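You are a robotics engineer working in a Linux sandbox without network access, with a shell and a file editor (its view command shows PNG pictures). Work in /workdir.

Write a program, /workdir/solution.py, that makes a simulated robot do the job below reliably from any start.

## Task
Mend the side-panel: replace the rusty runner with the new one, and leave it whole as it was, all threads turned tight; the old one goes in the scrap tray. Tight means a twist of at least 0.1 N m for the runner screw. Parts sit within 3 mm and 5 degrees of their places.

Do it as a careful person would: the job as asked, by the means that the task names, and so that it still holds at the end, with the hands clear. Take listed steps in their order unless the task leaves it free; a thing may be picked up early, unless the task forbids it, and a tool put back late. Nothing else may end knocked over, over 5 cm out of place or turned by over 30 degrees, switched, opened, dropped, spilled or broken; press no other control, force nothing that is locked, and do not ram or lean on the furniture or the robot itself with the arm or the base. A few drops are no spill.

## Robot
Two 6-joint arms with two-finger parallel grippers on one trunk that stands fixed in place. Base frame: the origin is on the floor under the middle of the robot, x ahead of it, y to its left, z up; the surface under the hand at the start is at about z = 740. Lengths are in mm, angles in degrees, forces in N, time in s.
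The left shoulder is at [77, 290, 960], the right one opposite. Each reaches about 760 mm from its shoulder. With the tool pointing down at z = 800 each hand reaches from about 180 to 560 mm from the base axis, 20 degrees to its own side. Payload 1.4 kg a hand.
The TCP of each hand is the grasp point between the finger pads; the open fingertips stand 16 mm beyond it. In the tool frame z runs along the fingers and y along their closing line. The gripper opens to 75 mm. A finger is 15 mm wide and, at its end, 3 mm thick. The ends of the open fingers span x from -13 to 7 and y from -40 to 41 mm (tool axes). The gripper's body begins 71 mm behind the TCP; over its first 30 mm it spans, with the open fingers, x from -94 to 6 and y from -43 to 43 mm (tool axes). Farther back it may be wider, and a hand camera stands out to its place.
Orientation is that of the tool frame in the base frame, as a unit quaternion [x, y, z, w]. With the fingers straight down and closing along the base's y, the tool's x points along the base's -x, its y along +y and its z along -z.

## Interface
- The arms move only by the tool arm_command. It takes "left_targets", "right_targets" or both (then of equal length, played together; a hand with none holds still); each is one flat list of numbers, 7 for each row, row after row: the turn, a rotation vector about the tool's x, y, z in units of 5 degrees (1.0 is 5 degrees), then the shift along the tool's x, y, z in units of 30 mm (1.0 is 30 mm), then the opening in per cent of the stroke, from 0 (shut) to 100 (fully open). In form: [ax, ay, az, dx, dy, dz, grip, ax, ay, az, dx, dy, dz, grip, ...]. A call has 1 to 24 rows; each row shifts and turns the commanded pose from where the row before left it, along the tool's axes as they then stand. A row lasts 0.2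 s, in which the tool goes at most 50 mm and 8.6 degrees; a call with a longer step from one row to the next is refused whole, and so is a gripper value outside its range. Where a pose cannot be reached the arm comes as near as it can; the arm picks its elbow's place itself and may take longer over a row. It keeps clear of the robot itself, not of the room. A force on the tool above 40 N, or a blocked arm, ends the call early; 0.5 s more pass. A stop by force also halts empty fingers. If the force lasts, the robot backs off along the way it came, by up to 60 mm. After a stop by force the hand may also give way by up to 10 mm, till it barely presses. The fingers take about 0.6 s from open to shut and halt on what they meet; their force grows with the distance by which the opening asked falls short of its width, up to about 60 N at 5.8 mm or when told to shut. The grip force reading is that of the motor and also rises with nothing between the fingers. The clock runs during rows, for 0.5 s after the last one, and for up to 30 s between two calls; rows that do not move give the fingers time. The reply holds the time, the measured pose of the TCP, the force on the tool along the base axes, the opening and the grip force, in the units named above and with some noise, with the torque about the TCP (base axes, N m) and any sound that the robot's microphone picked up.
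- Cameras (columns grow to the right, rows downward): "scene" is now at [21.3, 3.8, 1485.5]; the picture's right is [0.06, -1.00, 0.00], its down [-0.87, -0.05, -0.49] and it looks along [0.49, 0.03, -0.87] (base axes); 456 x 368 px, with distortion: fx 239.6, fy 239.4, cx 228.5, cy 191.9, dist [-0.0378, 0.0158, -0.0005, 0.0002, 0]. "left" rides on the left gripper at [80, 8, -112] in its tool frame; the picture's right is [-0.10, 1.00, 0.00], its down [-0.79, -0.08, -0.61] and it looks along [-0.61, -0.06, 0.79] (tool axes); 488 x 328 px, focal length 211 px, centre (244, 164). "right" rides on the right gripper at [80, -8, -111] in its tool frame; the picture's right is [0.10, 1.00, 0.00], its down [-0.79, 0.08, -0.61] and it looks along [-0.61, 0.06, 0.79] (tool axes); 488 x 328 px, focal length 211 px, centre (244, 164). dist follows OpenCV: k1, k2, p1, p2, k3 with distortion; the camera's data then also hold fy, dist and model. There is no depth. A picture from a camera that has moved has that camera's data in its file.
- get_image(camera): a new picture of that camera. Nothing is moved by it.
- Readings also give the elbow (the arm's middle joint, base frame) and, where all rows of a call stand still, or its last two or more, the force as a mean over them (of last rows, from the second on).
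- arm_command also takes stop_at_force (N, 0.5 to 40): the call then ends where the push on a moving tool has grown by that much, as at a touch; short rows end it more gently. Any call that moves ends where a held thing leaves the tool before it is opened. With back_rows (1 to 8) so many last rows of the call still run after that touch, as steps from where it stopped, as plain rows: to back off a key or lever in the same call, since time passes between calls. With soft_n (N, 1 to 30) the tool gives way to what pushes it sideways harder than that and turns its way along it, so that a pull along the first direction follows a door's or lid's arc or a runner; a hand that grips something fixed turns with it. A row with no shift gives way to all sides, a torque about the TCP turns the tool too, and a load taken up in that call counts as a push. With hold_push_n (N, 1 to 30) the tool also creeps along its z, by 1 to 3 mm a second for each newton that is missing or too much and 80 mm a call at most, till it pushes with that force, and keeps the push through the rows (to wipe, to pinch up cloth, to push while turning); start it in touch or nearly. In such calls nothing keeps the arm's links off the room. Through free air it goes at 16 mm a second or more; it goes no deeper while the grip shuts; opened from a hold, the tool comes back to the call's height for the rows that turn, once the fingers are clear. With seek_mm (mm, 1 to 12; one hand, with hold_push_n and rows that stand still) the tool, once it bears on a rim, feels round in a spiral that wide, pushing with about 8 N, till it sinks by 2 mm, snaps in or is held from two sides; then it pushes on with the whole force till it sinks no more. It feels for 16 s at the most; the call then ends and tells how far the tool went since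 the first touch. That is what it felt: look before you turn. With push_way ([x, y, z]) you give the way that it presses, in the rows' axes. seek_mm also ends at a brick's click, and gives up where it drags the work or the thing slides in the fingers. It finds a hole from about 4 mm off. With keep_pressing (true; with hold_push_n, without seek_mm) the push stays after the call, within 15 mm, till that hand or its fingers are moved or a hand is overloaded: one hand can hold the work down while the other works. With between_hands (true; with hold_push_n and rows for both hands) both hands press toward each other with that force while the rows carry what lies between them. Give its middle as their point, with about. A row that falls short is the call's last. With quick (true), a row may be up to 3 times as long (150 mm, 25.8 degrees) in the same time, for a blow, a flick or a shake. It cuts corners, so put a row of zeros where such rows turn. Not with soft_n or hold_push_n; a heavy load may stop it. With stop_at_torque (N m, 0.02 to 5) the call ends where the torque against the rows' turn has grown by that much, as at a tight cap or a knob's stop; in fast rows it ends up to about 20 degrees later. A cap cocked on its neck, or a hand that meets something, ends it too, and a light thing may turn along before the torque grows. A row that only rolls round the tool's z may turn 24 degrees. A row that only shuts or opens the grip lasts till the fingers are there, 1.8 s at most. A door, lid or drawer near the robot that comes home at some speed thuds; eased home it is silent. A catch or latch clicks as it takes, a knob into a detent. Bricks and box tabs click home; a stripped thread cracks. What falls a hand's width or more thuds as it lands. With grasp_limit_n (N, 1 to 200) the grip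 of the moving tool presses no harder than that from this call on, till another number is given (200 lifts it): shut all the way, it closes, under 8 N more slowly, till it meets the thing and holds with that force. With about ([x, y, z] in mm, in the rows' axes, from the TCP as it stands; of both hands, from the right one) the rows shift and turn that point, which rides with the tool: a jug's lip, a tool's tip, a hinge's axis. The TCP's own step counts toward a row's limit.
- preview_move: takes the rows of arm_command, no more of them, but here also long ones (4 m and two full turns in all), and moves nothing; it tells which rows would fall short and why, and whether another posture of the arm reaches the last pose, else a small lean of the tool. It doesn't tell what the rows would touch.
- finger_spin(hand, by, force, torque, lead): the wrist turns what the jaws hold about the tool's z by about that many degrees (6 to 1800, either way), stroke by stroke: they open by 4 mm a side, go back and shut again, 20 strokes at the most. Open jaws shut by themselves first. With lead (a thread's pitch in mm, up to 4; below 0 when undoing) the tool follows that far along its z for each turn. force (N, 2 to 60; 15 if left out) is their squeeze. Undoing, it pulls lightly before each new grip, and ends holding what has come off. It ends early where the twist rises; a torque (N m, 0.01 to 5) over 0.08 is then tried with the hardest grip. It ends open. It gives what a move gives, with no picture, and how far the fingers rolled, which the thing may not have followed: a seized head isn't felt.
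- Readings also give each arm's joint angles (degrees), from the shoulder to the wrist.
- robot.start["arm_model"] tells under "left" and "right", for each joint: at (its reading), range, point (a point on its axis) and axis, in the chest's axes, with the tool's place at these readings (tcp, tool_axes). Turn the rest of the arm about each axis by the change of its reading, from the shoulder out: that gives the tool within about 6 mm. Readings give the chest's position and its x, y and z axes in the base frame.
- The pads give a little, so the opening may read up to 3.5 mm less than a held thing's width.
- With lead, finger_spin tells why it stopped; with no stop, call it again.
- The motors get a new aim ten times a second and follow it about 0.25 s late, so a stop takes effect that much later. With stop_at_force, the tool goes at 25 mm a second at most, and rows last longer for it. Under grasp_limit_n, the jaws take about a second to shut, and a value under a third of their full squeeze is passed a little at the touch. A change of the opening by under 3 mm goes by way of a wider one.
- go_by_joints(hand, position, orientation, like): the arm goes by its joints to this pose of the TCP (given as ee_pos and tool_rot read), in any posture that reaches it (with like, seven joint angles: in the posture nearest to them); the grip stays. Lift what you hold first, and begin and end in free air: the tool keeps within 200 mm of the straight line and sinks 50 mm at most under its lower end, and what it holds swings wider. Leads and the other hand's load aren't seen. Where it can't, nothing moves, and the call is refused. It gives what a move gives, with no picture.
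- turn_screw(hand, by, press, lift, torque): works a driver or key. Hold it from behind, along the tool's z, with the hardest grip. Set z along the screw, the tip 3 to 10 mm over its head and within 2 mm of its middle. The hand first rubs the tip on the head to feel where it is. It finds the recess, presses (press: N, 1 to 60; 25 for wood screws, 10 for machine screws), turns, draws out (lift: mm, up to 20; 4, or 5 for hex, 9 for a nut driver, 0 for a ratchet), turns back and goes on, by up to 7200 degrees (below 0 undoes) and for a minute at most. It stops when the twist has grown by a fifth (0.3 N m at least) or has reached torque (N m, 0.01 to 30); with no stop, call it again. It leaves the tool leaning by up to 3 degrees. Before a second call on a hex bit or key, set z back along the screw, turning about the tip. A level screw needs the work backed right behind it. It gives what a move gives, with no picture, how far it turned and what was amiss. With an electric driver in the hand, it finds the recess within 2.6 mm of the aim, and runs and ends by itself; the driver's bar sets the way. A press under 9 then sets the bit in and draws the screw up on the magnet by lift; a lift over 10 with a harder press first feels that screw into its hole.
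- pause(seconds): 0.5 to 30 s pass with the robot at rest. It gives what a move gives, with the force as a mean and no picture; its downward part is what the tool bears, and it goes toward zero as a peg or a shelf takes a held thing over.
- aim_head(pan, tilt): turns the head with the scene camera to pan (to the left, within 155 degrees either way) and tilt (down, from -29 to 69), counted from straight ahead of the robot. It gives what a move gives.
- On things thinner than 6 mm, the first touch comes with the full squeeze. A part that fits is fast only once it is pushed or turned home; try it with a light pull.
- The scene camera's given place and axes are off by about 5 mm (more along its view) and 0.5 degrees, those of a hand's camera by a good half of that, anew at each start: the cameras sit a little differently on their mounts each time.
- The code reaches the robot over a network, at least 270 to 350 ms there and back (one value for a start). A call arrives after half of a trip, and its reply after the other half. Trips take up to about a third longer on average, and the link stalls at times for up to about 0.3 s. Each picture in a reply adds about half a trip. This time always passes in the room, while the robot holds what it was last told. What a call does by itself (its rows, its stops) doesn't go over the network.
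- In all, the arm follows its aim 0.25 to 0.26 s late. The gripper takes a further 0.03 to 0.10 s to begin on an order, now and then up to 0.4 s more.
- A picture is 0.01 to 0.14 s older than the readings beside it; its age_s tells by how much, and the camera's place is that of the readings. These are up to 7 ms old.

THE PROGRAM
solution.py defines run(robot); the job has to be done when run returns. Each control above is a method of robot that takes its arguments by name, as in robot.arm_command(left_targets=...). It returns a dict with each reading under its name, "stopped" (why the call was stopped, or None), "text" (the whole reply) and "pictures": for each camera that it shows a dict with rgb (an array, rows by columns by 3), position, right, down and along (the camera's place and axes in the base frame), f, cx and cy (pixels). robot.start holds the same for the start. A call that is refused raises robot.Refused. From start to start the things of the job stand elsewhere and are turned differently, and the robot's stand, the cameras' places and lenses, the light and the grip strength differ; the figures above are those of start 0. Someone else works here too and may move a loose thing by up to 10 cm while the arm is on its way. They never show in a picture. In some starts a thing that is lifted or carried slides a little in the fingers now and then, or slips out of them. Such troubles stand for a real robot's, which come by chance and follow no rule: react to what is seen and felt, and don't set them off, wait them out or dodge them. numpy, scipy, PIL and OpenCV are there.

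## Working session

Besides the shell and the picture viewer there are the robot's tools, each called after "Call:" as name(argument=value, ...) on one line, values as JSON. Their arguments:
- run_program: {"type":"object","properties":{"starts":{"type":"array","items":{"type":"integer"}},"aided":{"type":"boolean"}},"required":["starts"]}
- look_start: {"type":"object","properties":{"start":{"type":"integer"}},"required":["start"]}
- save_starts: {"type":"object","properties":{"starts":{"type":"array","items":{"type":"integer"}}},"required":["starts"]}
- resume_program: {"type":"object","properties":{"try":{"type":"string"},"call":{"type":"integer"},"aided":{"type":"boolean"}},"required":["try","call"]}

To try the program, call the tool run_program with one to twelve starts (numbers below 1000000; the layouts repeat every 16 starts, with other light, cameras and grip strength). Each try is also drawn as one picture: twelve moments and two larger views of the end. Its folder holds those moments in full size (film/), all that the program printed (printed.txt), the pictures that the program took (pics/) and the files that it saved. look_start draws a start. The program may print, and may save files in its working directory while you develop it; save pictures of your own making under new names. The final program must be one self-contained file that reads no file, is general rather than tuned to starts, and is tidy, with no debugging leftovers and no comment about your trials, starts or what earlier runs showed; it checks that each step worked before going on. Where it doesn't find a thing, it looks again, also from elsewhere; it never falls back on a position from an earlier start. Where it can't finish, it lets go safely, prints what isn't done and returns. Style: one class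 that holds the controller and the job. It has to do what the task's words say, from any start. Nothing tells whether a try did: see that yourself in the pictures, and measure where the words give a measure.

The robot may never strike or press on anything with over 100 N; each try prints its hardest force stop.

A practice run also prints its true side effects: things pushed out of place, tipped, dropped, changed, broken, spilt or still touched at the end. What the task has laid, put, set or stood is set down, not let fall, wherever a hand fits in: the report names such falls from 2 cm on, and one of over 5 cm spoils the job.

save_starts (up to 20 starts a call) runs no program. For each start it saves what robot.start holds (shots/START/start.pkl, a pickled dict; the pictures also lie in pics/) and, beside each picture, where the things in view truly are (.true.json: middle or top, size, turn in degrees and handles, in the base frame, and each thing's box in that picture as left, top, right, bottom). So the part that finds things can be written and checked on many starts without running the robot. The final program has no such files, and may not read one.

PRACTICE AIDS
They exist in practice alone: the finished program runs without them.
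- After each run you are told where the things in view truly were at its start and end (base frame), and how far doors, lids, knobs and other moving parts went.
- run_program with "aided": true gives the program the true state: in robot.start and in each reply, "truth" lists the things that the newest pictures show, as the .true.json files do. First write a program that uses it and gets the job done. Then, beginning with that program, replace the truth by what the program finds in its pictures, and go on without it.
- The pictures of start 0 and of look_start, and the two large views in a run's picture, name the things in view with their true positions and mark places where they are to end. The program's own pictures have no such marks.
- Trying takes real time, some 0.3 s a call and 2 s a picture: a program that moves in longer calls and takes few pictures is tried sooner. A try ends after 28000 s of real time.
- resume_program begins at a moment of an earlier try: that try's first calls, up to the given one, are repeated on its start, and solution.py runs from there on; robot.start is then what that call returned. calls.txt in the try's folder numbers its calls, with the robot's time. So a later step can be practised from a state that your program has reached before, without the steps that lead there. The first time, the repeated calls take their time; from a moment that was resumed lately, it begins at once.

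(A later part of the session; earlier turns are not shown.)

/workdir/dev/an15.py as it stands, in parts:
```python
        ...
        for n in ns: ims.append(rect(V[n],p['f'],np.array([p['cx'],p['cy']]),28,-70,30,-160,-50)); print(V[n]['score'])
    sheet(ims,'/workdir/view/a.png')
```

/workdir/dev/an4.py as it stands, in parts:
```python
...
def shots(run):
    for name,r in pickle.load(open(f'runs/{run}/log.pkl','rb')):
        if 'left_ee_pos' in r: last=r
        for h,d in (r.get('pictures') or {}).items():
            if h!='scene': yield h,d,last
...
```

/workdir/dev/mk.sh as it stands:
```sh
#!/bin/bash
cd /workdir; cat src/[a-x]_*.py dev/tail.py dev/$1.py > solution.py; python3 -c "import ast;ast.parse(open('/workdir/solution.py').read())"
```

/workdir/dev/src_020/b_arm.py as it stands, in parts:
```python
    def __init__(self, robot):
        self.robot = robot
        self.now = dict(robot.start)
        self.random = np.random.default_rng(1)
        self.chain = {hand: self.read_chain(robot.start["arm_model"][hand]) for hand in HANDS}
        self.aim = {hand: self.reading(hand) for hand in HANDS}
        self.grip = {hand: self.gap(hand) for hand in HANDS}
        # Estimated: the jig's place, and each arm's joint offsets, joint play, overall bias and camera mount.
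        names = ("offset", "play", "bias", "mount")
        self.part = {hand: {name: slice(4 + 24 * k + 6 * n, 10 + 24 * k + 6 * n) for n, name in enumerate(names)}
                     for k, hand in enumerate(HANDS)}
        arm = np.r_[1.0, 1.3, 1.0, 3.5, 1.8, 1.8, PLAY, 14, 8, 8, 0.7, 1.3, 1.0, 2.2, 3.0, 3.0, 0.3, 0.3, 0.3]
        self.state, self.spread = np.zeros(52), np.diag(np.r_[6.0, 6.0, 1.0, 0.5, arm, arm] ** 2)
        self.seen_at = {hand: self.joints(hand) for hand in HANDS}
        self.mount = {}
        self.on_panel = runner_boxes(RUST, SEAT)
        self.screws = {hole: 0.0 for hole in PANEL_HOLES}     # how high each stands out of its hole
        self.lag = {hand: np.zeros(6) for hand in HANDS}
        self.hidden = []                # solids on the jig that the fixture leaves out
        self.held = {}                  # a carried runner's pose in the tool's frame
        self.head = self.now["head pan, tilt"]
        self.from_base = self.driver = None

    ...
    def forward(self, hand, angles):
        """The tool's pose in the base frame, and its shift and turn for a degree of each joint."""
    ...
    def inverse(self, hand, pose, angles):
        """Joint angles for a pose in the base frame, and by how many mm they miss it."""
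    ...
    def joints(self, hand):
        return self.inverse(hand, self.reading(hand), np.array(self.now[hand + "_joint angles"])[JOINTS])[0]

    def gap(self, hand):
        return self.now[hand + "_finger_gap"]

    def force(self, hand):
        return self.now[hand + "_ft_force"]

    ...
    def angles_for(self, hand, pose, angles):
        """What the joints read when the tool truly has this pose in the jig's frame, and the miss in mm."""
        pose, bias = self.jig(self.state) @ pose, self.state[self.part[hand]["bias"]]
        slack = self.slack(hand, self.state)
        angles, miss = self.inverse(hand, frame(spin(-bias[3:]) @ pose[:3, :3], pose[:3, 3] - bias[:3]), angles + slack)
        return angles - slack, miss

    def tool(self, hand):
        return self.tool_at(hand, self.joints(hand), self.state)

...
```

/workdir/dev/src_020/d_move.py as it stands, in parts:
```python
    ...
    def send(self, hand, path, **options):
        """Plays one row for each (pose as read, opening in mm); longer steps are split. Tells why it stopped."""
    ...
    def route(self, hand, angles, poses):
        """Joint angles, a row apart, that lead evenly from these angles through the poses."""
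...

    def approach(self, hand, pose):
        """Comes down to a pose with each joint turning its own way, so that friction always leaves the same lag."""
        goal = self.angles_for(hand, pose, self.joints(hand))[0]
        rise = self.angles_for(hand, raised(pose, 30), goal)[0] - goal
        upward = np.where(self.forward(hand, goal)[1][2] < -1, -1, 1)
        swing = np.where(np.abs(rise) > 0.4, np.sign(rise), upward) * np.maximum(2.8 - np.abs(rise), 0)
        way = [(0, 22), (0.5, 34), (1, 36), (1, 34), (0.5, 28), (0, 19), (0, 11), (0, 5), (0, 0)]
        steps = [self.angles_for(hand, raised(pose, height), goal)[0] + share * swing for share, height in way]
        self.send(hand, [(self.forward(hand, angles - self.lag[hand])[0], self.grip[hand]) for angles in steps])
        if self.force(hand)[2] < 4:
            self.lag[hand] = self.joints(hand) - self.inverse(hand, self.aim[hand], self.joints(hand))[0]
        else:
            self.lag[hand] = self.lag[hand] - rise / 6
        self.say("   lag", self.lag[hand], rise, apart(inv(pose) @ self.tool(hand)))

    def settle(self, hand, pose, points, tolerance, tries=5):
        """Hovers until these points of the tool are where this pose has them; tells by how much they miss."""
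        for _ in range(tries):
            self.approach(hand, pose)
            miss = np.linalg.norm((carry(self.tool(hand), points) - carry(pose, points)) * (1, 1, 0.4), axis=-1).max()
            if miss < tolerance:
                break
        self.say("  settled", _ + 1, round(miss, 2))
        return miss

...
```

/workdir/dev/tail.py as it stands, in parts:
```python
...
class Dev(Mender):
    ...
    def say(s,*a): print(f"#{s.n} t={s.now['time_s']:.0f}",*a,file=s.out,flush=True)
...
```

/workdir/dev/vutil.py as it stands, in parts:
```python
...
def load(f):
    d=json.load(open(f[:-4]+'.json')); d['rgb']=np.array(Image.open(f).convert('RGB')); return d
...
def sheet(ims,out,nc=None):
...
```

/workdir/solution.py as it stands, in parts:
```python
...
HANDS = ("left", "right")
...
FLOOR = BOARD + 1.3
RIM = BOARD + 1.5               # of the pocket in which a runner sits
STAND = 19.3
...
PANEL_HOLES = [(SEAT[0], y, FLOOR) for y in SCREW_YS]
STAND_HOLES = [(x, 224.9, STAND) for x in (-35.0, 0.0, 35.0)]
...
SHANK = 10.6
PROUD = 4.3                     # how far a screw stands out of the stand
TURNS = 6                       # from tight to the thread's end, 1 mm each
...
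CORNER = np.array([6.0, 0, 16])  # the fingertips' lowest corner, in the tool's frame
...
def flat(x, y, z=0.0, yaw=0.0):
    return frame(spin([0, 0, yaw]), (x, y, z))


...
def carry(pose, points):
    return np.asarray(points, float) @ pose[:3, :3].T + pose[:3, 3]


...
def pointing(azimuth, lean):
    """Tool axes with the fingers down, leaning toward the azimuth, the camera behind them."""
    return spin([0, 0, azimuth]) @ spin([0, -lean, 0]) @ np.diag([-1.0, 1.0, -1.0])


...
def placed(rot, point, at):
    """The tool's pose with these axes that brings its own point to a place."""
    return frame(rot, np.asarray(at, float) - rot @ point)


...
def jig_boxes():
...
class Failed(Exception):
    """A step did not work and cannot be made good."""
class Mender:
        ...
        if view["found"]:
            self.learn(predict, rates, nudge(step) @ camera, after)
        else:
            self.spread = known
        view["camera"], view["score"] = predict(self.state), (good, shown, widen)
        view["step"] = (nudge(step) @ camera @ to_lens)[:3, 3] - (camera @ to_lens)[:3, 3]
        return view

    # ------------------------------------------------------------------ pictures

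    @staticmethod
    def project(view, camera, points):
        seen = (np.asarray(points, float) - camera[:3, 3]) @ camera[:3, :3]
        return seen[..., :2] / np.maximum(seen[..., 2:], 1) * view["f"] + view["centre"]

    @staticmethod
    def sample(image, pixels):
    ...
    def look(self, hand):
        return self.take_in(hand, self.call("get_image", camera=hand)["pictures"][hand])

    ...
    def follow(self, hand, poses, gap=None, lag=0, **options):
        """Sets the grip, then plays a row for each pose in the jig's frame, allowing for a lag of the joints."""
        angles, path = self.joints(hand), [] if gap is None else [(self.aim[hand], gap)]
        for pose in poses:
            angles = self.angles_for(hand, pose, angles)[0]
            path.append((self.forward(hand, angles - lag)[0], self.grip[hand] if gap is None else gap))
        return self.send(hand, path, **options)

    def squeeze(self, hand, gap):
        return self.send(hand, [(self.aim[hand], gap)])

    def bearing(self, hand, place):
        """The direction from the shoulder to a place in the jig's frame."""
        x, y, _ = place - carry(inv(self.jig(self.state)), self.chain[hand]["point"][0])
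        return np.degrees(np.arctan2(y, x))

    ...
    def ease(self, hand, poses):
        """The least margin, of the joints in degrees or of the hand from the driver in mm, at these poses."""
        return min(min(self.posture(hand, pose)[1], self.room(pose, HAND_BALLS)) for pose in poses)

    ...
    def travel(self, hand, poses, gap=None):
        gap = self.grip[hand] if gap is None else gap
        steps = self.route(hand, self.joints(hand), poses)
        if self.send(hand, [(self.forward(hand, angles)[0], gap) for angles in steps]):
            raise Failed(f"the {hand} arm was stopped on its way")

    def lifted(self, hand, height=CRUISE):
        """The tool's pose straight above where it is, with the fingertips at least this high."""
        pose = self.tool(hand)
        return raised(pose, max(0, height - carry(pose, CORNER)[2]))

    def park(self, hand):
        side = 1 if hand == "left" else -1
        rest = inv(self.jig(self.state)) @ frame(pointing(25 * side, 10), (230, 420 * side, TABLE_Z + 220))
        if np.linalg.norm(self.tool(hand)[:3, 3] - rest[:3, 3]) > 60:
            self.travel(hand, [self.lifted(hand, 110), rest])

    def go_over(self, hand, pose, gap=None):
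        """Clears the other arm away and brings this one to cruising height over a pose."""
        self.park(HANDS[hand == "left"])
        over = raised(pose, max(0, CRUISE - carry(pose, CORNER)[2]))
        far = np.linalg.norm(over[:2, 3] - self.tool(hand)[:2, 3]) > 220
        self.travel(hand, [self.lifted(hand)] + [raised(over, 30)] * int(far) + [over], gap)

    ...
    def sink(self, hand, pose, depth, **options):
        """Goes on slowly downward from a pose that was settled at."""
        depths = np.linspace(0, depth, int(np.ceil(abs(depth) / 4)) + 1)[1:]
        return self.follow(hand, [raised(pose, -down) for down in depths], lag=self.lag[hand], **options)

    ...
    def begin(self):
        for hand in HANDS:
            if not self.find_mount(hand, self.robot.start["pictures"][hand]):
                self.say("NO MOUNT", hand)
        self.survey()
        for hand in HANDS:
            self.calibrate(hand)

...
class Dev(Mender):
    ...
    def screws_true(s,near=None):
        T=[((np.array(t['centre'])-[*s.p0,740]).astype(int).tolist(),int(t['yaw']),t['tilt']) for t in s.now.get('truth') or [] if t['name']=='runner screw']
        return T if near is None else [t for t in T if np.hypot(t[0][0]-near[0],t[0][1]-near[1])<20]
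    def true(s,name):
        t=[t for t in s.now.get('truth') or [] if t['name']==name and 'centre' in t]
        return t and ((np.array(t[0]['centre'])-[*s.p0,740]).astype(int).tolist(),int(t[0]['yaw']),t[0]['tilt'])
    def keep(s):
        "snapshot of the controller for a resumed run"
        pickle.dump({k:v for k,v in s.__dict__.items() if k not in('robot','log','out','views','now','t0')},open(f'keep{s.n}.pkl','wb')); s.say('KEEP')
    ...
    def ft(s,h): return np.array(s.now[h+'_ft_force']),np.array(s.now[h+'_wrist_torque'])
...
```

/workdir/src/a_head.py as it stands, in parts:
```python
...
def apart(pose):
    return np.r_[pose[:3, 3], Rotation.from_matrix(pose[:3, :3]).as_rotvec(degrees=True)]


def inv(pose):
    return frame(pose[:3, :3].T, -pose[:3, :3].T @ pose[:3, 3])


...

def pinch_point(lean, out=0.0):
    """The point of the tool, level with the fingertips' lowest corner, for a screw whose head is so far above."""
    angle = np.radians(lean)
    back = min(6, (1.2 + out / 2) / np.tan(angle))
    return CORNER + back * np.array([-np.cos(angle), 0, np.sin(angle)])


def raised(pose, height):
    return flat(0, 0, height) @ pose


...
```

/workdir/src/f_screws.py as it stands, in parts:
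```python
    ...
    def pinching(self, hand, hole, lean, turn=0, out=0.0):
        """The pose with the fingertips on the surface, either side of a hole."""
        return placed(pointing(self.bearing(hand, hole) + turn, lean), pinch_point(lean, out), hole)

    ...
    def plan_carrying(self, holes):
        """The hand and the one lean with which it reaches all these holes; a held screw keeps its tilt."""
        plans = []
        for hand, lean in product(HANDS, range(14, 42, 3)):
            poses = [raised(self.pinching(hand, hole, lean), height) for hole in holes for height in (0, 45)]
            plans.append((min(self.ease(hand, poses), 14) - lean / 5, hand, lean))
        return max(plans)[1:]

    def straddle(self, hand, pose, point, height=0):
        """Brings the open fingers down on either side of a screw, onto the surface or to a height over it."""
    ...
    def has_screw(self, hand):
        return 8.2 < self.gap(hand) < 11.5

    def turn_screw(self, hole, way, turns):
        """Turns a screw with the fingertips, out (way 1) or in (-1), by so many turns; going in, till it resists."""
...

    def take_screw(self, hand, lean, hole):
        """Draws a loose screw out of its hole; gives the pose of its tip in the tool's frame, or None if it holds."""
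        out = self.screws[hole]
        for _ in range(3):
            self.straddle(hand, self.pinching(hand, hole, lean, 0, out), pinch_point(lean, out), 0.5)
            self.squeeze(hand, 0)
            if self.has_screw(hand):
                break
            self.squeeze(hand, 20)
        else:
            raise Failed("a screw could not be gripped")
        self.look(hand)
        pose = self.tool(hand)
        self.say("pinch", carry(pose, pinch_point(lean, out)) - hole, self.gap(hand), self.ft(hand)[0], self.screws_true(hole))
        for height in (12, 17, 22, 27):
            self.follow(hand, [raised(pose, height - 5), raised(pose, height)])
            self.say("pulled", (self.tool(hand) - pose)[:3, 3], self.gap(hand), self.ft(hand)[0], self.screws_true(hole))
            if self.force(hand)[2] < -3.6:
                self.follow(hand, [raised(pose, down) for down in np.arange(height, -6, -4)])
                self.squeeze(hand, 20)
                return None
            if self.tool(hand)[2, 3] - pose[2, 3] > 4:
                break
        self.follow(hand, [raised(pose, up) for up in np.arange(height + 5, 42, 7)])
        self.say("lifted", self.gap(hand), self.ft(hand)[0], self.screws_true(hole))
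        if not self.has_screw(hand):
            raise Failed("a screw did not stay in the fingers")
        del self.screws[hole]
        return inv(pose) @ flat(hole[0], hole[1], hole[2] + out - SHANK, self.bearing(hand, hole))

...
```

```bash
cd /workdir; for s in 56 57 62 58; do echo "=== $s"; grep "in hand\|MOVED\|STOPPED\|gripped" runs/022_start$s/out.txt | sed 's/      in hand//' | cut -c1-110 | awk '{printf "%s | ", $0; if(NR%2==0) print ""}'; echo; done; for s in 56 57 62 58; do grep "stroke" runs/022_start$s/out.txt | tail -4; done
```

```text
=== 56
#24 t=60  44.3 55.1 [([6.2, 0.7, 13.8], 0, 0)] | #24 t=60 gripped 44.3 [-0.23  0.09  4.61  0.28 -0.09 -0.11] [-0.5 -0.5  2.8] | 
#25 t=62  44.3 54.9 [([7.4, 1.4, 14.5], 0, 2)] | #26 t=65  44.3 55.0 [([6.0, 0.9, 13.8], 0, 1)] | 
#27 t=67  44.3 54.7 [([6.1, 0.5, 13.0], 0, 0)] | #28 t=70  44.3 54.7 [([6.1, 0.3, 13.2], 0, 0)] | 
#29 t=73  44.3 54.7 [([6.2, 0.4, 13.5], 0, 0)] | #30 t=76  44.3 54.7 [([6.6, 0.5, 12.9], 0, 0)] | 
#31 t=78  44.3 54.4 [([6.5, 0.0, 13.8], 0, 0)] | #32 t=81  44.3 55.1 [([6.3, 0.4, 13.3], 0, 0)] | 
#33 t=84  44.3 55.1 [([6.4, 0.4, 13.4], 0, 0)] | #34 t=86  44.3 54.4 [([6.4, 0.8, 13.0], 0, 0)] | 
#35 t=89  44.3 54.9 [([5.9, 0.5, 13.9], 0, 0)] | #36 t=92  44.3 54.7 [([5.9, 0.5, 13.1], 0, 0)] | 
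#37 t=95  44.3 54.5 [([6.4, 0.1, 13.6], 0, 0)] | #38 t=97  44.3 55.2 [([5.9, 0.8, 12.9], 0, 0)] | 
#39 t=100  44.3 54.6 [([6.2, 0.8, 13.0], 0, 0)] | #40 t=102  44.3 54.6 [([5.7, 0.7, 13.8], 0, 0)] | 
#51 t=132  44.3 54.5 [([6.2, 0.5, 14.4], 0, 0)] | #51 t=132 gripped 44.3 [-0.4   0.3   5.3   0.14 -0.11  0.09] [ 0.5 -1.2  4. ] | 
#52 t=133  44.3 55.2 [([8.0, 1.3, 14.5], 0, 2)] | #53 t=136  44.3 54.4 [([7.1, 0.9, 13.8], 0, 0)] | 
#54 t=138  44.3 54.4 [([6.4, 0.3, 13.6], 0, 0)] | #55 t=141  44.3 54.3 [([7.0, 0.3, 14.5], 0, 0)] | 
#56 t=144  44.3 54.6 [([6.8, 0.2, 13.6], 0, 0)] | #57 t=147  44.3 54.3 [([6.9, 0.4, 14.1], 0, 0)] | 
#58 t=149  44.3 54.2 [([6.9, 0.4, 14.5], 0, 0)] | #59 t=152  44.3 54.7 [([7.1, 0.1, 13.5], 0, 0)] | 
#60 t=155  44.3 54.5 [([6.4, 0.5, 13.9], 0, 0)] | #61 t=158  44.3 55.1 [([6.8, 0.1, 13.8], 0, 0)] | 
#62 t=160  44.3 54.7 [([6.7, 0.8, 14.2], 0, 0)] | #63 t=163  44.3 55.0 [([6.5, -0.0, 13.9], 0, 0)] | 
#64 t=166  44.0 53.1 [([6.6, -0.0, 16.3], 0, 4)] | #65 t=168  44.0 52.7 [([7.1, 0.5, 16.6], 0, 4)] | 
#66 t=171  44.0 52.8 [([6.5, 0.1, 16.3], 0, 4)] | #67 t=173  44.0 52.4 [([7.1, 0.6, 16.0], 0, 0)] | 

=== 57
#21 t=55 MOVED runner [467.0, -252.0, 746.0] [391.0, -280.0, 746.0] | #31 t=79  44.3 57.0 [([6.6, -0.1, 13.4], 1, 0)] | 
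#31 t=79 gripped 44.3 [-0.14  0.32  5.27  0.02 -0.04 -0.05] [-0.2 -0.1  2. ] | #32 t=81  44.3 57.0 [([8.2, -0.2, 12.9], 1, 1)] | 
#33 t=83  44.3 56.7 [([7.3, -0.0, 12.6], 0, 0)] | #34 t=86  44.3 56.5 [([7.7, 0.2, 12.9], 0, 0)] | 
#35 t=89  44.3 56.8 [([7.6, -0.7, 12.8], -1, 0)] | #36 t=91  44.3 57.2 [([7.4, -0.3, 12.8], 0, 0)] | 
#37 t=94  44.3 56.5 [([7.4, 0.2, 13.2], 0, 0)] | #38 t=97  44.3 56.9 [([7.3, -0.0, 12.5], 0, 0)] | 
#39 t=99  44.3 57.2 [([7.7, -0.1, 13.1], 1, 0)] | #40 t=102  44.3 56.3 [([7.4, -0.7, 12.8], 1, 0)] | 
#41 t=105  44.3 57.1 [([7.4, -0.2, 12.8], 0, 0)] | #42 t=107  44.3 56.3 [([7.9, -0.5, 12.3], 0, 0)] | 
#43 t=110  44.3 56.6 [([6.7, -0.2, 12.8], -1, 0)] | #44 t=113  44.3 57.0 [([7.1, -0.5, 12.3], 0, 0)] | 
#45 t=115  44.3 57.0 [([7.3, -0.2, 13.4], 0, 0)] | #46 t=118  44.3 56.1 [([7.8, -0.3, 13.1], 0, 0)] | 
#47 t=120  44.3 56.9 [([7.2, -0.1, 13.2], 0, 0)] | #58 t=145  44.3 56.9 [([5.7, 0.4, 13.2], -1, 0)] | 
#58 t=145 gripped 44.3 [-0.17 -0.74  4.81 -0.06  0.01  0.16] [-0.7  0.5  1.6] | #59 t=147  44.3 57.9 [([6.6, -0.5, 12.6], 0, 1)] | 
#60 t=149  44.3 57.0 [([5.7, 0.1, 13.2], 0, 0)] | #61 t=152  44.3 56.8 [([5.7, -0.4, 12.8], 0, 0)] | 
#62 t=155  44.3 57.0 [([5.6, -0.1, 12.6], 0, 0)] | #63 t=157  44.3 57.2 [([6.4, 0.1, 13.1], -1, 0)] | 
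#64 t=160  44.3 56.4 [([5.6, 0.1, 12.6], 0, 0)] | #65 t=163  44.3 57.3 [([6.1, -0.3, 13.1], 0, 0)] | 
#66 t=165  44.3 57.1 [([5.8, 0.2, 12.6], 0, 0)] | #67 t=168  44.2 56.2 [([6.5, -0.1, 15.1], 0, 4)] | 
#68 t=171  44.2 56.4 [([6.5, -0.4, 15.2], 0, 5)] | #69 t=174  44.2 56.0 [([6.2, 0.3, 15.6], 0, 4)] | 
#70 t=176  44.2 56.5 [([5.7, 0.4, 14.8], 0, 4)] | #71 t=179  44.2 55.9 [([6.1, -0.1, 15.2], -1, 4)] | 
#72 t=182  44.2 55.7 [([6.3, -0.1, 15.3], 0, 4)] | #73 t=184  44.2 56.1 [([5.8, -0.0, 15.8], 0, 4)] | 
#74 t=186  43.9 55.1 [([6.2, -0.2, 14.7], -1, 0)] | 
=== 62
#21 t=54 MOVED runner [611.0, -316.0, 746.0] [628.0, -363.0, 746.0] | #33 t=84  44.5 52.1 [([5.8, 0.9, 10.3], 0, 0)] | 
#33 t=84 gripped 44.5 [ 0.24 -2.36  2.3  -0.4   0.09  0.33] [-2.5  1.   1.8] | #34 t=86  44.5 51.8 [([6.5, 0.4, 12.3], 0, 2)] | 
#35 t=88  44.5 52.0 [([5.3, 1.4, 10.5], 0, 1)] | #36 t=91  44.5 51.7 [([5.9, 1.3, 10.2], 0, 0)] | 
#37 t=94  44.5 51.2 [([5.5, 0.6, 10.6], 0, 0)] | #38 t=96  44.5 51.7 [([5.9, 1.2, 10.3], 1, 0)] | 
#39 t=99  44.5 52.1 [([5.4, 0.5, 9.9], 0, 1)] | #40 t=102  44.5 51.8 [([5.4, 0.8, 10.6], 1, 0)] | 
#41 t=104  44.5 51.6 [([6.1, 0.5, 10.7], 1, 0)] | #42 t=107  44.5 51.4 [([5.1, 1.0, 10.1], 0, 0)] | 
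#43 t=110  44.5 51.5 [([5.8, 0.3, 10.4], 0, 0)] | #44 t=112  44.5 52.0 [([6.2, 1.4, 10.3], 0, 0)] | 
#45 t=115  44.5 51.5 [([6.1, 1.3, 10.3], 1, 0)] | #46 t=117  44.5 51.8 [([6.0, 0.9, 10.5], 0, 0)] | 
#47 t=120  44.5 51.2 [([5.8, 1.2, 11.0], 0, 0)] | #48 t=123  44.5 52.0 [([5.5, 0.7, 10.2], 1, 0)] | 
#49 t=124  44.5 51.7 [([6.2, 1.1, 10.1], 0, 0)] | #62 t=155  44.3 52.2 [([7.9, 0.5, 10.7], 0, 0)] | 
#62 t=155 gripped 44.3 [-0.58 -0.46  3.36 -0.14  0.15  0.35] [-2.4  0.4  3.4] | #63 t=156  44.3 51.5 [([8.4, -0.3, 12.9], 0, 2)] | 
#64 t=159  44.3 51.8 [([7.8, 0.5, 10.8], 0, 1)] | #65 t=161  44.3 51.7 [([7.3, 1.0, 10.5], 0, 0)] | 
#66 t=164 STOPPED stopped in row 9 (right hand): the held thing left the tool; the commanded pose is now the m | #66 t=164  0.0 40.4 [([27.6, 14.4, 24.4], -1, 0)] | 

=== 58
#24 t=62  44.4 57.2 [([5.7, -0.3, 11.5], 179, 0)] | #24 t=62 gripped 44.4 [-0.52  0.04  3.78  0.13  0.02  0.26] [-3.2 -0.4  1.7] | 
#25 t=63  44.4 57.9 [([6.3, -1.4, 13.4], 179, 2)] | #26 t=66  44.4 57.4 [([5.7, -0.2, 11.5], 180, 1)] | 
#27 t=69  44.4 57.3 [([5.7, 0.2, 10.6], 179, 0)] | #28 t=71  44.4 57.6 [([5.9, -0.6, 11.2], 179, 0)] | 
#29 t=74  44.4 57.9 [([5.9, 0.1, 11.4], 179, 0)] | #30 t=77  44.1 55.6 [([8.1, -0.0, 16.2], 180, 2)] | 
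#31 t=79  44.1 55.9 [([7.2, 0.1, 16.4], -180, 1)] | #32 t=82  44.1 55.9 [([6.8, 0.2, 16.7], 180, 2)] | 
#33 t=85  44.1 55.7 [([7.4, 0.2, 16.5], -180, 1)] | #34 t=88  44.1 56.1 [([7.1, -0.8, 16.8], -180, 2)] | 
#35 t=90  44.1 55.9 [([7.2, 0.1, 16.2], 179, 2)] | #36 t=93  44.1 55.8 [([7.3, -0.1, 16.6], -180, 1)] | 
#37 t=96  44.1 55.4 [([7.1, 0.3, 16.2], 180, 1)] | #38 t=98  44.1 56.0 [([6.7, 0.1, 16.0], 180, 2)] | 
#39 t=101  44.1 55.7 [([7.1, -0.1, 16.5], -180, 2)] | #40 t=103  44.1 55.7 [([6.6, 0.1, 15.9], -180, 0)] | 
#53 t=137  44.4 57.2 [([4.4, -1.0, 9.9], -180, 0)] | #53 t=137 gripped 44.4 [-0.52  1.5   2.09  0.36  0.04  0.21] [-2.1 -0.8 -0.2] | 
#54 t=138  44.4 57.2 [([5.1, -1.7, 11.0], 180, 2)] | #55 t=141  44.4 57.6 [([4.6, -0.8, 10.1], 180, 1)] | 
#56 t=144  44.4 57.4 [([4.7, -1.2, 9.7], -180, 0)] | #57 t=146  44.4 57.9 [([4.1, -1.1, 10.2], 179, 0)] | 
#58 t=149  44.4 57.5 [([4.7, -1.1, 9.7], -180, 0)] | #59 t=152  44.4 57.8 [([4.6, -1.0, 10.0], -180, 0)] | 
#60 t=155  44.4 57.6 [([4.3, -1.3, 9.2], -180, 0)] | #61 t=157  44.4 58.0 [([4.6, -1.0, 10.0], -180, 0)] | 
#62 t=160  44.4 57.2 [([3.9, -1.0, 9.8], 180, 0)] | #63 t=163  44.4 57.4 [([4.8, -0.8, 10.0], -180, 0)] | 
#64 t=165  44.4 57.9 [([4.3, -0.8, 9.6], 179, 0)] | #65 t=168  44.4 57.0 [([4.3, -0.9, 9.7], 180, 1)] | 
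#66 t=171  44.4 57.9 [([4.1, -1.2, 9.8], -180, 0)] | #67 t=173  44.4 57.6 [([4.7, -0.4, 9.8], -180, 0)] | 
#68 t=176  44.4 57.6 [([4.3, -1.3, 9.7], -180, 0)] | #69 t=178  44.4 57.3 [([4.4, -1.2, 9.9], -180, 0)] | 

#100 t=260 stroke 1794 9.3 [-2.8  0.8  0.4] [([-25, 105, 30], -92, 0)]
#102 t=266 stroke 1993 9.6 [-2.8  2.2  2.4] [([-25, 105, 31], 108, 0)]
#104 t=272 stroke 2192 9.6 [-3.1 -0.3  1.2] [([-25, 105, 31], -51, 1)]
#106 t=277 stroke 2300 9.3 [ 1.3 -0.1  3.2] [([-24, 105, 31], -99, 0)]
#99 t=258 stroke 1795 9.4 [-3.1  1.5  1.9] [([-25, 105, 30], -92, 0)]
#101 t=264 stroke 1994 9.5 [-4.   1.4  1. ] [([-25, 105, 31], 108, 0)]
#103 t=271 stroke 2193 9.5 [-3.1  0.2  1.3] [([-25, 105, 31], -51, 1)]
#105 t=276 stroke 2300 9.4 [ 0.6 -0.9  4.4] [([-25, 105, 32], 47, 1)]
#95 t=243 stroke 1791 9.4 [-3.2  1.7  1.8] [([-25, 105, 30], -95, 0)]
#97 t=249 stroke 1990 9.4 [-4.6  2.2  1.9] [([-25, 105, 31], 104, 0)]
#103 t=263 stroke 2190 9.4 [-0.5 -0.3  0.6] [([-25, 105, 31], -55, 1)]
#105 t=268 stroke 2300 9.4 [-0.8  0.5  5.9] [([-25, 105, 31], -54, 0)]
#94 t=250 stroke 1794 9.4 [-1.6  0.2  0.9] [([-25, 105, 30], -86, 0)]
#96 t=257 stroke 1994 9.4 [-4.5  1.   1.3] [([-25, 105, 31], 113, 0)]
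#98 t=263 stroke 2193 9.4 [-2.8 -0.2  0.2] [([-25, 106, 32], -45, 0)]
#100 t=268 stroke 2299 9.4 [2.9 0.3 3.4] [([-25, 105, 31], -78, 0)]
```

```bash
cd /workdir; grep -l "seek_mm" dev/*.py runs/*/solution.py | head; python3 - <<'P'
import pickle,numpy as np,sys
sys.path.insert(0,'dev')
from vutil import *
L=pickle.load(open('runs/021_start57/log.pkl','rb'))
print([(n,list(r.get('pictures',{}))) for n,r in L[104:117]])
ims=[]
for s,h,ns in((57,'left',(105,107,110,114,115,116)),(62,'right',(108,117,118,119)),(56,'left',(135,136,138)),(51,'left',(150,152,153,155))):
    L=pickle.load(open(f'runs/021_start{s}/log.pkl','rb'))
    for n in ns:
        p=L[n][1].get('pictures',{}).get(h)
        if p:
            im=cv2.resize(p['rgb'][100:175,205:283],None,fx=4,fy=4,interpolation=cv2.INTER_CUBIC); cv2.putText(im,f'{s}/{n}',(3,14),0,.5,(0,255,0),1); ims.append(im)
print(len(ims))
if ims: sheet(ims,'view/a.png')
P
sed -n '/STAGE 6/,/STAGE 7/p' runs/021_start51/out.txt | cut -c1-170; cat dev/vutil.py | head -40
```

```text
[('arm_command', []), ('arm_command', []), ('get_image', ['left']), ('arm_command', []), ('arm_command', []), ('arm_command', []), ('arm_command', []), ('get_image', ['left']), ('arm_command', []), ('get_image', ['left']), ('arm_command', []), ('arm_command', []), ('arm_command', [])]
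0
#143 t=381 === STAGE 6
#143 t=381 move left 14
#145 t=386    lag [ 0.13 -1.08  0.64 -0.22  0.37  0.35] [-0.   -2.9  -2.73  5.63 -0.    0.  ] [ 0.45 -1.16 -0.68  0.08 -0.16  0.08]
#147 t=390    lag [ 0.32 -0.8   0.24  0.04  0.46  0.67] [-0.   -3.07 -2.49  5.56 -0.   -0.  ] [-0.55 -1.37  0.55 -0.05  0.14 -0.13]
#148 t=392    lag [ 0.24 -0.79  0.31 -0.09  0.54  0.6 ] [-0.   -3.07 -2.49  5.56 -0.   -0.  ] [-0.08  0.9   0.31 -0.09 -0.06 -0.02]
#148 t=392   settled 2 0.95
#151 t=395 pinch [-0.25  1.07  3.86] 9.4 [-0.9  0.1  2. ] [([-27, 107, 31], -77, 31)]
#152 t=398 pulled 13.269557269459028 9.4 [-0.2 -0.3 -1. ] [([-34, 111, 44], -76, 30)]
#153 t=400 lifted 9.4 [ 0.3  0.8 -1. ] [([-34, 111, 55], -76, 30)]
#155 t=404    lag [ 0.08 -0.86  0.17 -0.05  0.33  0.54] [-0.   -2.91 -2.58  5.48 -0.    0.  ] [-1.07  0.64 -0.81  0.17 -0.16 -0.09]
#157 t=408    lag [ 0.08 -0.7   0.42 -0.33  0.37  0.42] [ 0.   -3.11 -2.27  5.39  0.    0.  ] [ 1.34  0.14  1.77 -0.04  0.12  0.13]
#159 t=412    lag [ 0.13 -0.77  0.11  0.2   0.56  0.28] [ 0.   -3.11 -2.27  5.39  0.    0.  ] [-0.29  0.28 -1.56 -0.17  0.16  0.19]
#160 t=415    lag [ 0.16 -0.96  0.74 -0.35  0.34  0.5 ] [-0.   -3.11 -2.27  5.39 -0.    0.  ] [ 1.38 -0.96  0.72  0.22 -0.12 -0.2 ]
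#161 t=418    lag [ 0.14 -1.12  0.95 -0.57  0.55  0.31] [ 0.   -3.11 -2.27  5.39  0.    0.  ] [-0.15  0.84 -0.28 -0.21 -0.17  0.19]
#161 t=418   settled 3 0.96
#162 t=419 peck 0 [0.36 0.88 5.32] [-0.01  0.05 -4.22] 9.4 [-0.2 -0.1  3.3] [([33, 226, 23], -59, 31)]
#164 t=422 let go [([36, 224, 20], -53, 0)] ([-15, -217, 6], 0, 0)
#164 t=422 KEEP
#164 t=422 === STAGE 7
import numpy as np, cv2, json, pickle, glob
from PIL import Image
from scipy.spatial.transform import Rotation as Rot
np.set_printoptions(precision=2,suppress=True,linewidth=200)
def load(f):
    d=json.load(open(f[:-4]+'.json')); d['rgb']=np.array(Image.open(f).convert('RGB')); return d
def campose(d):
    R=np.array([d['right'],d['down'],d['along']],float).T; u,_,vt=np.linalg.svd(R)
    return np.array(d['position'],float),u@vt
def proj(d,P,pose=None):
    c,R=pose or campose(d); X=(np.asarray(P,float)-c)@R
    return X[...,:2]/X[...,2:]*d['f']+[d['cx'],d['cy']]
def sheet(ims,out,nc=None):
    w=max(i.shape[1] for i in ims);h=max(i.shape[0] for i in ims)
    nc=nc or max(1,min(len(ims),2000//w)); nr=-(-len(ims)//nc)
    W=np.zeros((h*nr,w*nc,3),np.uint8)
    for k,i in enumerate(ims):
        if i.ndim==2: i=np.dstack([i]*3)
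        W[h*(k//nc):h*(k//nc)+i.shape[0],w*(k%nc):w*(k%nc)+i.shape[1]]=i
    Image.fromarray(W).save(out)
```

```bash
cd /workdir; python3 - <<'P'
import pickle,numpy as np,sys
sys.path.insert(0,'dev')
from vutil import *
ims=[]
for s,ns in((57,(106,111,113)),(62,(109,114,116)),(51,(151,156,158)),(51,(233,237,239))):
    V=pickle.load(open(f'runs/021_start{s}/views.pkl','rb'))
    for v in V:
        if v['n'] in ns:
            im=cv2.resize(v['rgb'][95:175,200:290],None,fx=4.5,fy=4.5,interpolation=cv2.INTER_CUBIC); cv2.putText(im,f"{s}/{v['n']}",(3,14),0,.5,(0,255,0),1); ims.append(im)
sheet(ims,'view/a.png',3)
P
ls runs/021_start57/pics | tail -8; python3 -c "
from PIL import Image
for s in (57,62): print(Image.open(f'/workdir/runs/021_start{s}/film/'+sorted(__import__('os').listdir(f'/workdir/runs/021_start{s}/film'))[-1]).size)"
```

```text
134_left.json
134_left.png
139_left.json
139_left.png
144_left.json
144_left.png
147_left.json
147_left.png
(640, 400)
(640, 400)
```

View /workdir/view/a.png

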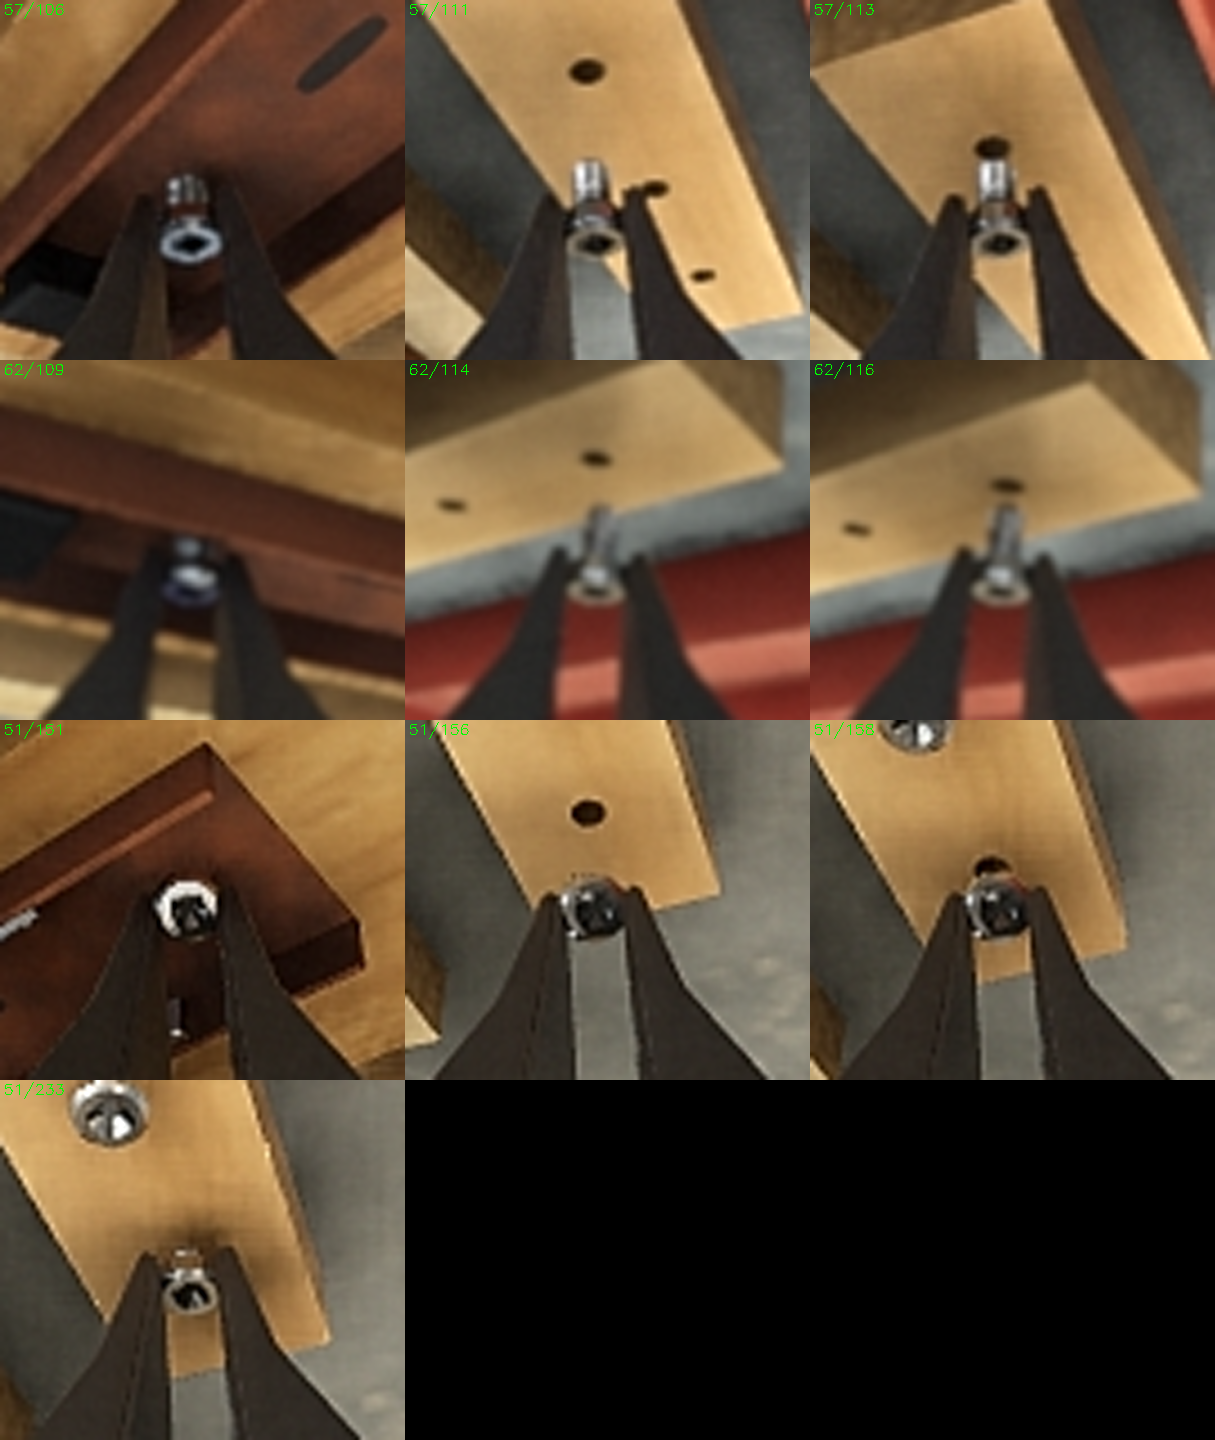

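```bash
cd /workdir; python3 - <<'P'
f='src/d_move.py'; s=open(f).read()
a=s.index('    def approach(self'); b=s.index('    def settle(self')
new='''    def trailing(self, hand):
        """By how many degrees each joint is off its command."""
        angles = self.joints(hand)
        return angles - self.inverse(hand, self.aim[hand], angles)[0]

    def approach(self, hand, pose, via=()):
        """Comes down to a pose with each joint turning its own way, so that friction always leaves the same lag."""
        start = self.joints(hand)
        steps = self.route(hand, start, via)
        goal = self.angles_for(hand, pose, steps[-1] if via else start)[0]
        rise = self.angles_for(hand, raised(pose, 30), goal)[0] - goal
        upward = np.where(self.forward(hand, goal)[1][2] < -1, -1, 1)
        swing = np.where(np.abs(rise) > 0.4, np.sign(rise), upward) * np.maximum(2.8 - np.abs(rise), 0)
        way = [(0, 22), (0.5, 34), (1, 36), (1, 34), (0.5, 28), (0, 19), (0, 11), (0, 5), (0, 0)][2 * bool(via):]
        steps += [self.angles_for(hand, raised(pose, height), goal)[0] + share * swing for share, height in way]
        if self.send(hand, [(self.forward(hand, angles - self.lag[hand])[0], self.grip[hand]) for angles in steps]):
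            return
        if self.force(hand)[2] < 4:
            anew = np.abs(goal - self.rested[hand]).max() > 6
            self.lag[hand] = self.lag[hand] + (1 if anew else 0.6) * (self.trailing(hand) - self.lag[hand])
            self.rested[hand] = goal
        else:
            self.lag[hand] = self.lag[hand] - rise / 6
        self.say("   lag", self.trailing(hand), apart(inv(pose) @ self.tool(hand)))

'''
open(f,'w').write(s[:a]+new+s[b:])
f='src/b_arm.py'; s=open(f).read()
f2='src/a_head.py'; t=open(f2).read()
t=t.replace("        self.hidden = []  ","        self.rested = dict(self.seen_at)     # where each arm's lag was last felt\n        self.hidden = []  ",1)
t=t.replace("""def pinch_point(lean, out=0.0):""","""def pinch_point(lean, out=0.0):""")
open(f2,'w').write(t)
print('rested' in t, 'rested' in s)
P
grep -n "self.hidden = \[\]  " src/*.py
```

```text
False False
src/b_arm.py:19:        self.hidden = []                # solids on the jig that the fixture leaves out
```

```bash
cd /workdir; python3 - <<'P'
f='src/b_arm.py'; t=open(f).read()
t=t.replace("        self.hidden = []  ","        self.rested = dict(self.seen_at)     # where each arm's lag was last felt\n        self.hidden = []  ",1)
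open(f,'w').write(t)
f='src/f_screws.py'; s=open(f).read()
a=s.index('    def take_screw(self')
new='''    def rehearse(self, hand, pose):
        """Tries with empty fingers how the arm comes to rest over a pose, so that a screw need not hang there long.

        Gives what is known of the arm in that posture, and how its lag changes when it rises.
        """
        self.go_over(hand, pose, 20)
        for height in (22, 14, 14):
            self.approach(hand, raised(pose, height))
            self.look(hand)
        known = self.state.copy(), self.spread.copy(), dict(self.seen_at), dict(self.rested), dict(self.lag)
        self.follow(hand, [raised(pose, height) for height in (24, 34, 44, 49)], lag=self.lag[hand])
        return known, self.trailing(hand) - self.lag[hand]

    def take_screw(self, hand, lean, hole, rising):
        """Draws a loose screw from its hole; gives the pose of its tip in the tool's frame, or None if it holds."""
        for _ in range(3):
            self.straddle(hand, self.pinching(hand, hole, lean), pinch_point(lean), 0.3)
            self.squeeze(hand, 0)
            if self.has_screw(hand):
                break
            self.squeeze(hand, 20)
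        else:
            raise Failed("a screw could not be gripped")
        self.look(hand)
        pose = self.tool(hand)
        self.say("pinch", carry(pose, pinch_point(lean)) - hole, self.gap(hand), self.ft(hand)[0], self.screws_true(hole), rising)
        for height in (7, 12, 17):
            self.follow(hand, [raised(pose, height - 4), raised(pose, height)], lag=self.lag[hand] + rising)
            self.say("pulled", (self.tool(hand) - pose)[:3, 3], self.gap(hand), self.ft(hand)[0], self.screws_true(hole))
            if self.force(hand)[2] < -3.6 and hole in PANEL_HOLES:
                self.follow(hand, [raised(pose, down) for down in np.arange(height, -4, -3)], lag=self.lag[hand])
                self.squeeze(hand, 20)
                return None
            if self.tool(hand)[2, 3] - pose[2, 3] > 3.5:
                break
        return inv(pose) @ flat(hole[0], hole[1], hole[2] + self.screws.pop(hole) - SHANK, self.bearing(hand, hole))

    def put_screw(self, hand, tip, hole):
        """Feels the held screw into a hole and lets it go there; tells whether it stayed in the fingers till then."""
        pose, point = flat(*hole, self.bearing(hand, hole)) @ inv(tip), tip[:3, 3]
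        self.approach(hand, raised(pose, 8), [self.lifted(hand, 64), raised(pose, 78 - hole[2] - 14)])
        surface, attempt = 0.4, 0
        for peck in range(20):
            angle, radius = 2.4 * attempt, 0.6 * np.sqrt(attempt)
            hover = flat(radius * np.cos(angle), radius * np.sin(angle), 7.6 + surface) @ pose
            if peck % 4 == 2:
                self.look(hand)
            for _ in range(2):
                miss = carry(self.tool(hand), point) - carry(hover, point)
                if self.has_screw(hand) and np.linalg.norm(miss * (1, 1, 0.2)) > 0.9:
                    self.approach(hand, hover)
            before = carry(self.tool(hand), point) - hole
            if not self.has_screw(hand) or self.sink(hand, hover, 17) or not self.has_screw(hand):
                return False
            depth = carry(self.tool(hand), point)[2] - hole[2]
            self.say("peck", attempt, before, carry(self.tool(hand), point) - hole, self.gap(hand), self.ft(hand)[0], self.screws_true(hole))
            if depth < surface - 2.7:
                break
            attempt += 1
            if depth > surface + 1.8:       # the screw has slid down in the fingers
                surface, attempt = depth, 0
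        else:
            raise Failed("a screw did not find its hole")
        self.follow(hand, [], 20)
        self.screws[hole] = TURNS if hole in PANEL_HOLES else PROUD
        self.follow(hand, [raised(self.tool(hand), height) for height in (10, 25)])
        self.say("let go", self.screws_true(hole), self.true("runner"))
        return True

    def move_screw(self, source, target):
        hand, lean = self.plan_carrying([source, target])
        self.say("move", hand, lean)
        for _ in range(7):
            known, rising = self.rehearse(hand, self.pinching(hand, target, lean))
            tip = self.take_screw(hand, lean, source, rising)
            if tip is None:
                self.turn_screw(source, 1, 1)
                continue
            self.state, self.spread, self.seen_at, self.rested, self.lag = known
            if self.put_screw(hand, tip, target):
                return
            raise Failed("a screw slipped out of the fingers")
        raise Failed("a screw does not come out")
'''
open(f,'w').write(s[:a]+new)
P
cat > dev/e17.py <<'P'
def job(m):
    m.begin()
    rng=np.random.default_rng(int(m.now['left_ee_pos'][0]*10)); shots=[]
    def truths(): return [np.array(t['centre'])-[*m.p0,740] for t in m.now.get('truth') or [] if t['name']=='runner screw']
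    def ground(p):
        B=np.array(jig_boxes()+m.on_panel); ok=(B[:,0]<=p[0])&(B[:,3]>=p[0])&(B[:,1]<=p[1])&(B[:,4]>=p[1])
        return B[ok,5].max() if ok.any() else -1.0
    def loose(near):
        T=[t for t in truths() if min([np.hypot(*(t-h)[:2]) for h in m.screws]+[99])>4 and np.hypot(*(t-near)[:2])<150]
        return min(T,key=lambda t:np.hypot(*(t-near)[:2])) if T else None
    def views(hand,p):
        "pictures of a fallen screw"
        m.follow(hand,[m.lifted(hand)],50); last=None; got=[]
        for k,(turn,h,back) in enumerate(((0,75,30),(-50,60,25),(50,60,25))):
            az=m.bearing(hand,p)+turn
            for lean in (0,7,14,22,30):
                pose=flat(p[0],p[1],h,az)@placed(pointing(0,lean),CORNER,(back-lean*1.2,0,0))
                if m.ease(hand,[pose])>3: break
            else: continue
            m.travel(hand,[pose]); v=m.look(hand); t=loose(p)
            got.append(dict(rgb=v['rgb'],camera=v['camera'],f=v['f'],centre=v['centre'],mask=v['mask'],found=v['found'],lean=lean))
            if t is not None:
                p=last=t; info=[x for x in m.now['truth'] if x['name']=='runner screw' and np.allclose(np.array(x['centre'])-[*m.p0,740],t)][0]
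        if last is not None: shots.append(dict(views=got,true=last,info=info,screws=dict(m.screws),hand=hand,n=m.n)); pickle.dump(shots,open('shots.pkl','wb')); m.say('SHOT',last,info['tilt'],info['yaw'])
        return last
    def spot():
        u=rng.random(); R=m.truth['runner']; rp=flat(R['centre'][0]-m.p0[0],R['centre'][1]-m.p0[1],0,R['yaw'])
        if u<.3: return np.array([rng.uniform(-45,45),225+rng.uniform(-6,6),STAND])
        if u<.5: return np.array([-25+rng.uniform(-4,4),rng.choice([-40,-30,40,55,70]),FLOOR])
        if u<.65: return carry(rp,(rng.uniform(-60,60),rng.uniform(-4,4),1))
        if u<.85: return np.array([rng.uniform(-60,60),rng.choice([188,192]),0]) if u<.75 else np.array([-110,rng.uniform(120,230),0])
        return np.array([15,rng.uniform(-60,130),RIM]) if u<.93 else np.array([rng.uniform(-40,30),140,RIM])
    def drop(hand):
        for _ in range(20):
            p=spot(); pose=m.pinching(hand,p,18)
            if m.ease(hand,[pose,raised(pose,60)])>5: break
        h=rng.choice([12,18,25,35,50]); m.go_over(hand,pose); m.follow(hand,[raised(pose,max(h,0))]); m.say('DROP',p,h,m.gap(hand))
        m.squeeze(hand,20); return p
    for hole,stand in zip(PANEL_HOLES[::-1],STAND_HOLES[::-1]):
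        if m.now['time_s']>760: break
        m.turn_screw(hole,1,6.35); m.keep()
        hand,lean=m.plan_carrying([hole,stand])
        try:
            for a,b in ((hole,stand),(stand,hole))[:2 if hole[1]>100 else 0]: m.move_screw(a,b)
            if m.take_screw(hand,lean,hole,0) is None: continue
            p=drop(hand)
        except Failed as e:
            m.say('FAILED',e); p=m.tool(hand)[:3,3]
        while m.now['time_s']<860:
            p=views(hand,p)
            if p is None: break
            ok=False
            for k in range(3):
                g=max(ground(p),p[2]-6); opts=[(m.ease(h,[m.pinching(h,p,l,t)]),h,l,t) for h in HANDS for l in (14,22) for t in ((0,-50,50)[k],)]
                if abs(p[0]+25)<22 and abs(p[1])<125: opts=[(m.ease(h,[m.pinching(h,p,l,t)]),h,l,t) for h in HANDS for l in (14,22) for t in (-m.bearing(h,p)+(0,-25,25)[k],)]
                _,hand,l,t=max(opts); q=(p[0],p[1],g)
                m.go_over(hand,m.pinching(hand,q,l,t),24); m.approach(hand,raised(m.pinching(hand,q,l,t),22)); m.look(hand); m.approach(hand,raised(m.pinching(hand,q,l,t),14)); m.sink(hand,raised(m.pinching(hand,q,l,t),14),14)
                m.follow(hand,[],0); m.say('repick',m.gap(hand)); m.follow(hand,[raised(m.tool(hand),u) for u in (10,25,40)])
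                if m.gap(hand)>3: ok=True; break
                m.follow(hand,[m.lifted(hand)],40); m.look(hand); t=loose(p)
                if t is not None: p=t
            if not ok: break
            p=drop(hand)
    for h in HANDS: m.park(h)
P
dev/mk.sh e17; python3 -m pyflakes solution.py 2>&1 | head
```

```text
python3.13: No module named pyflakes
```

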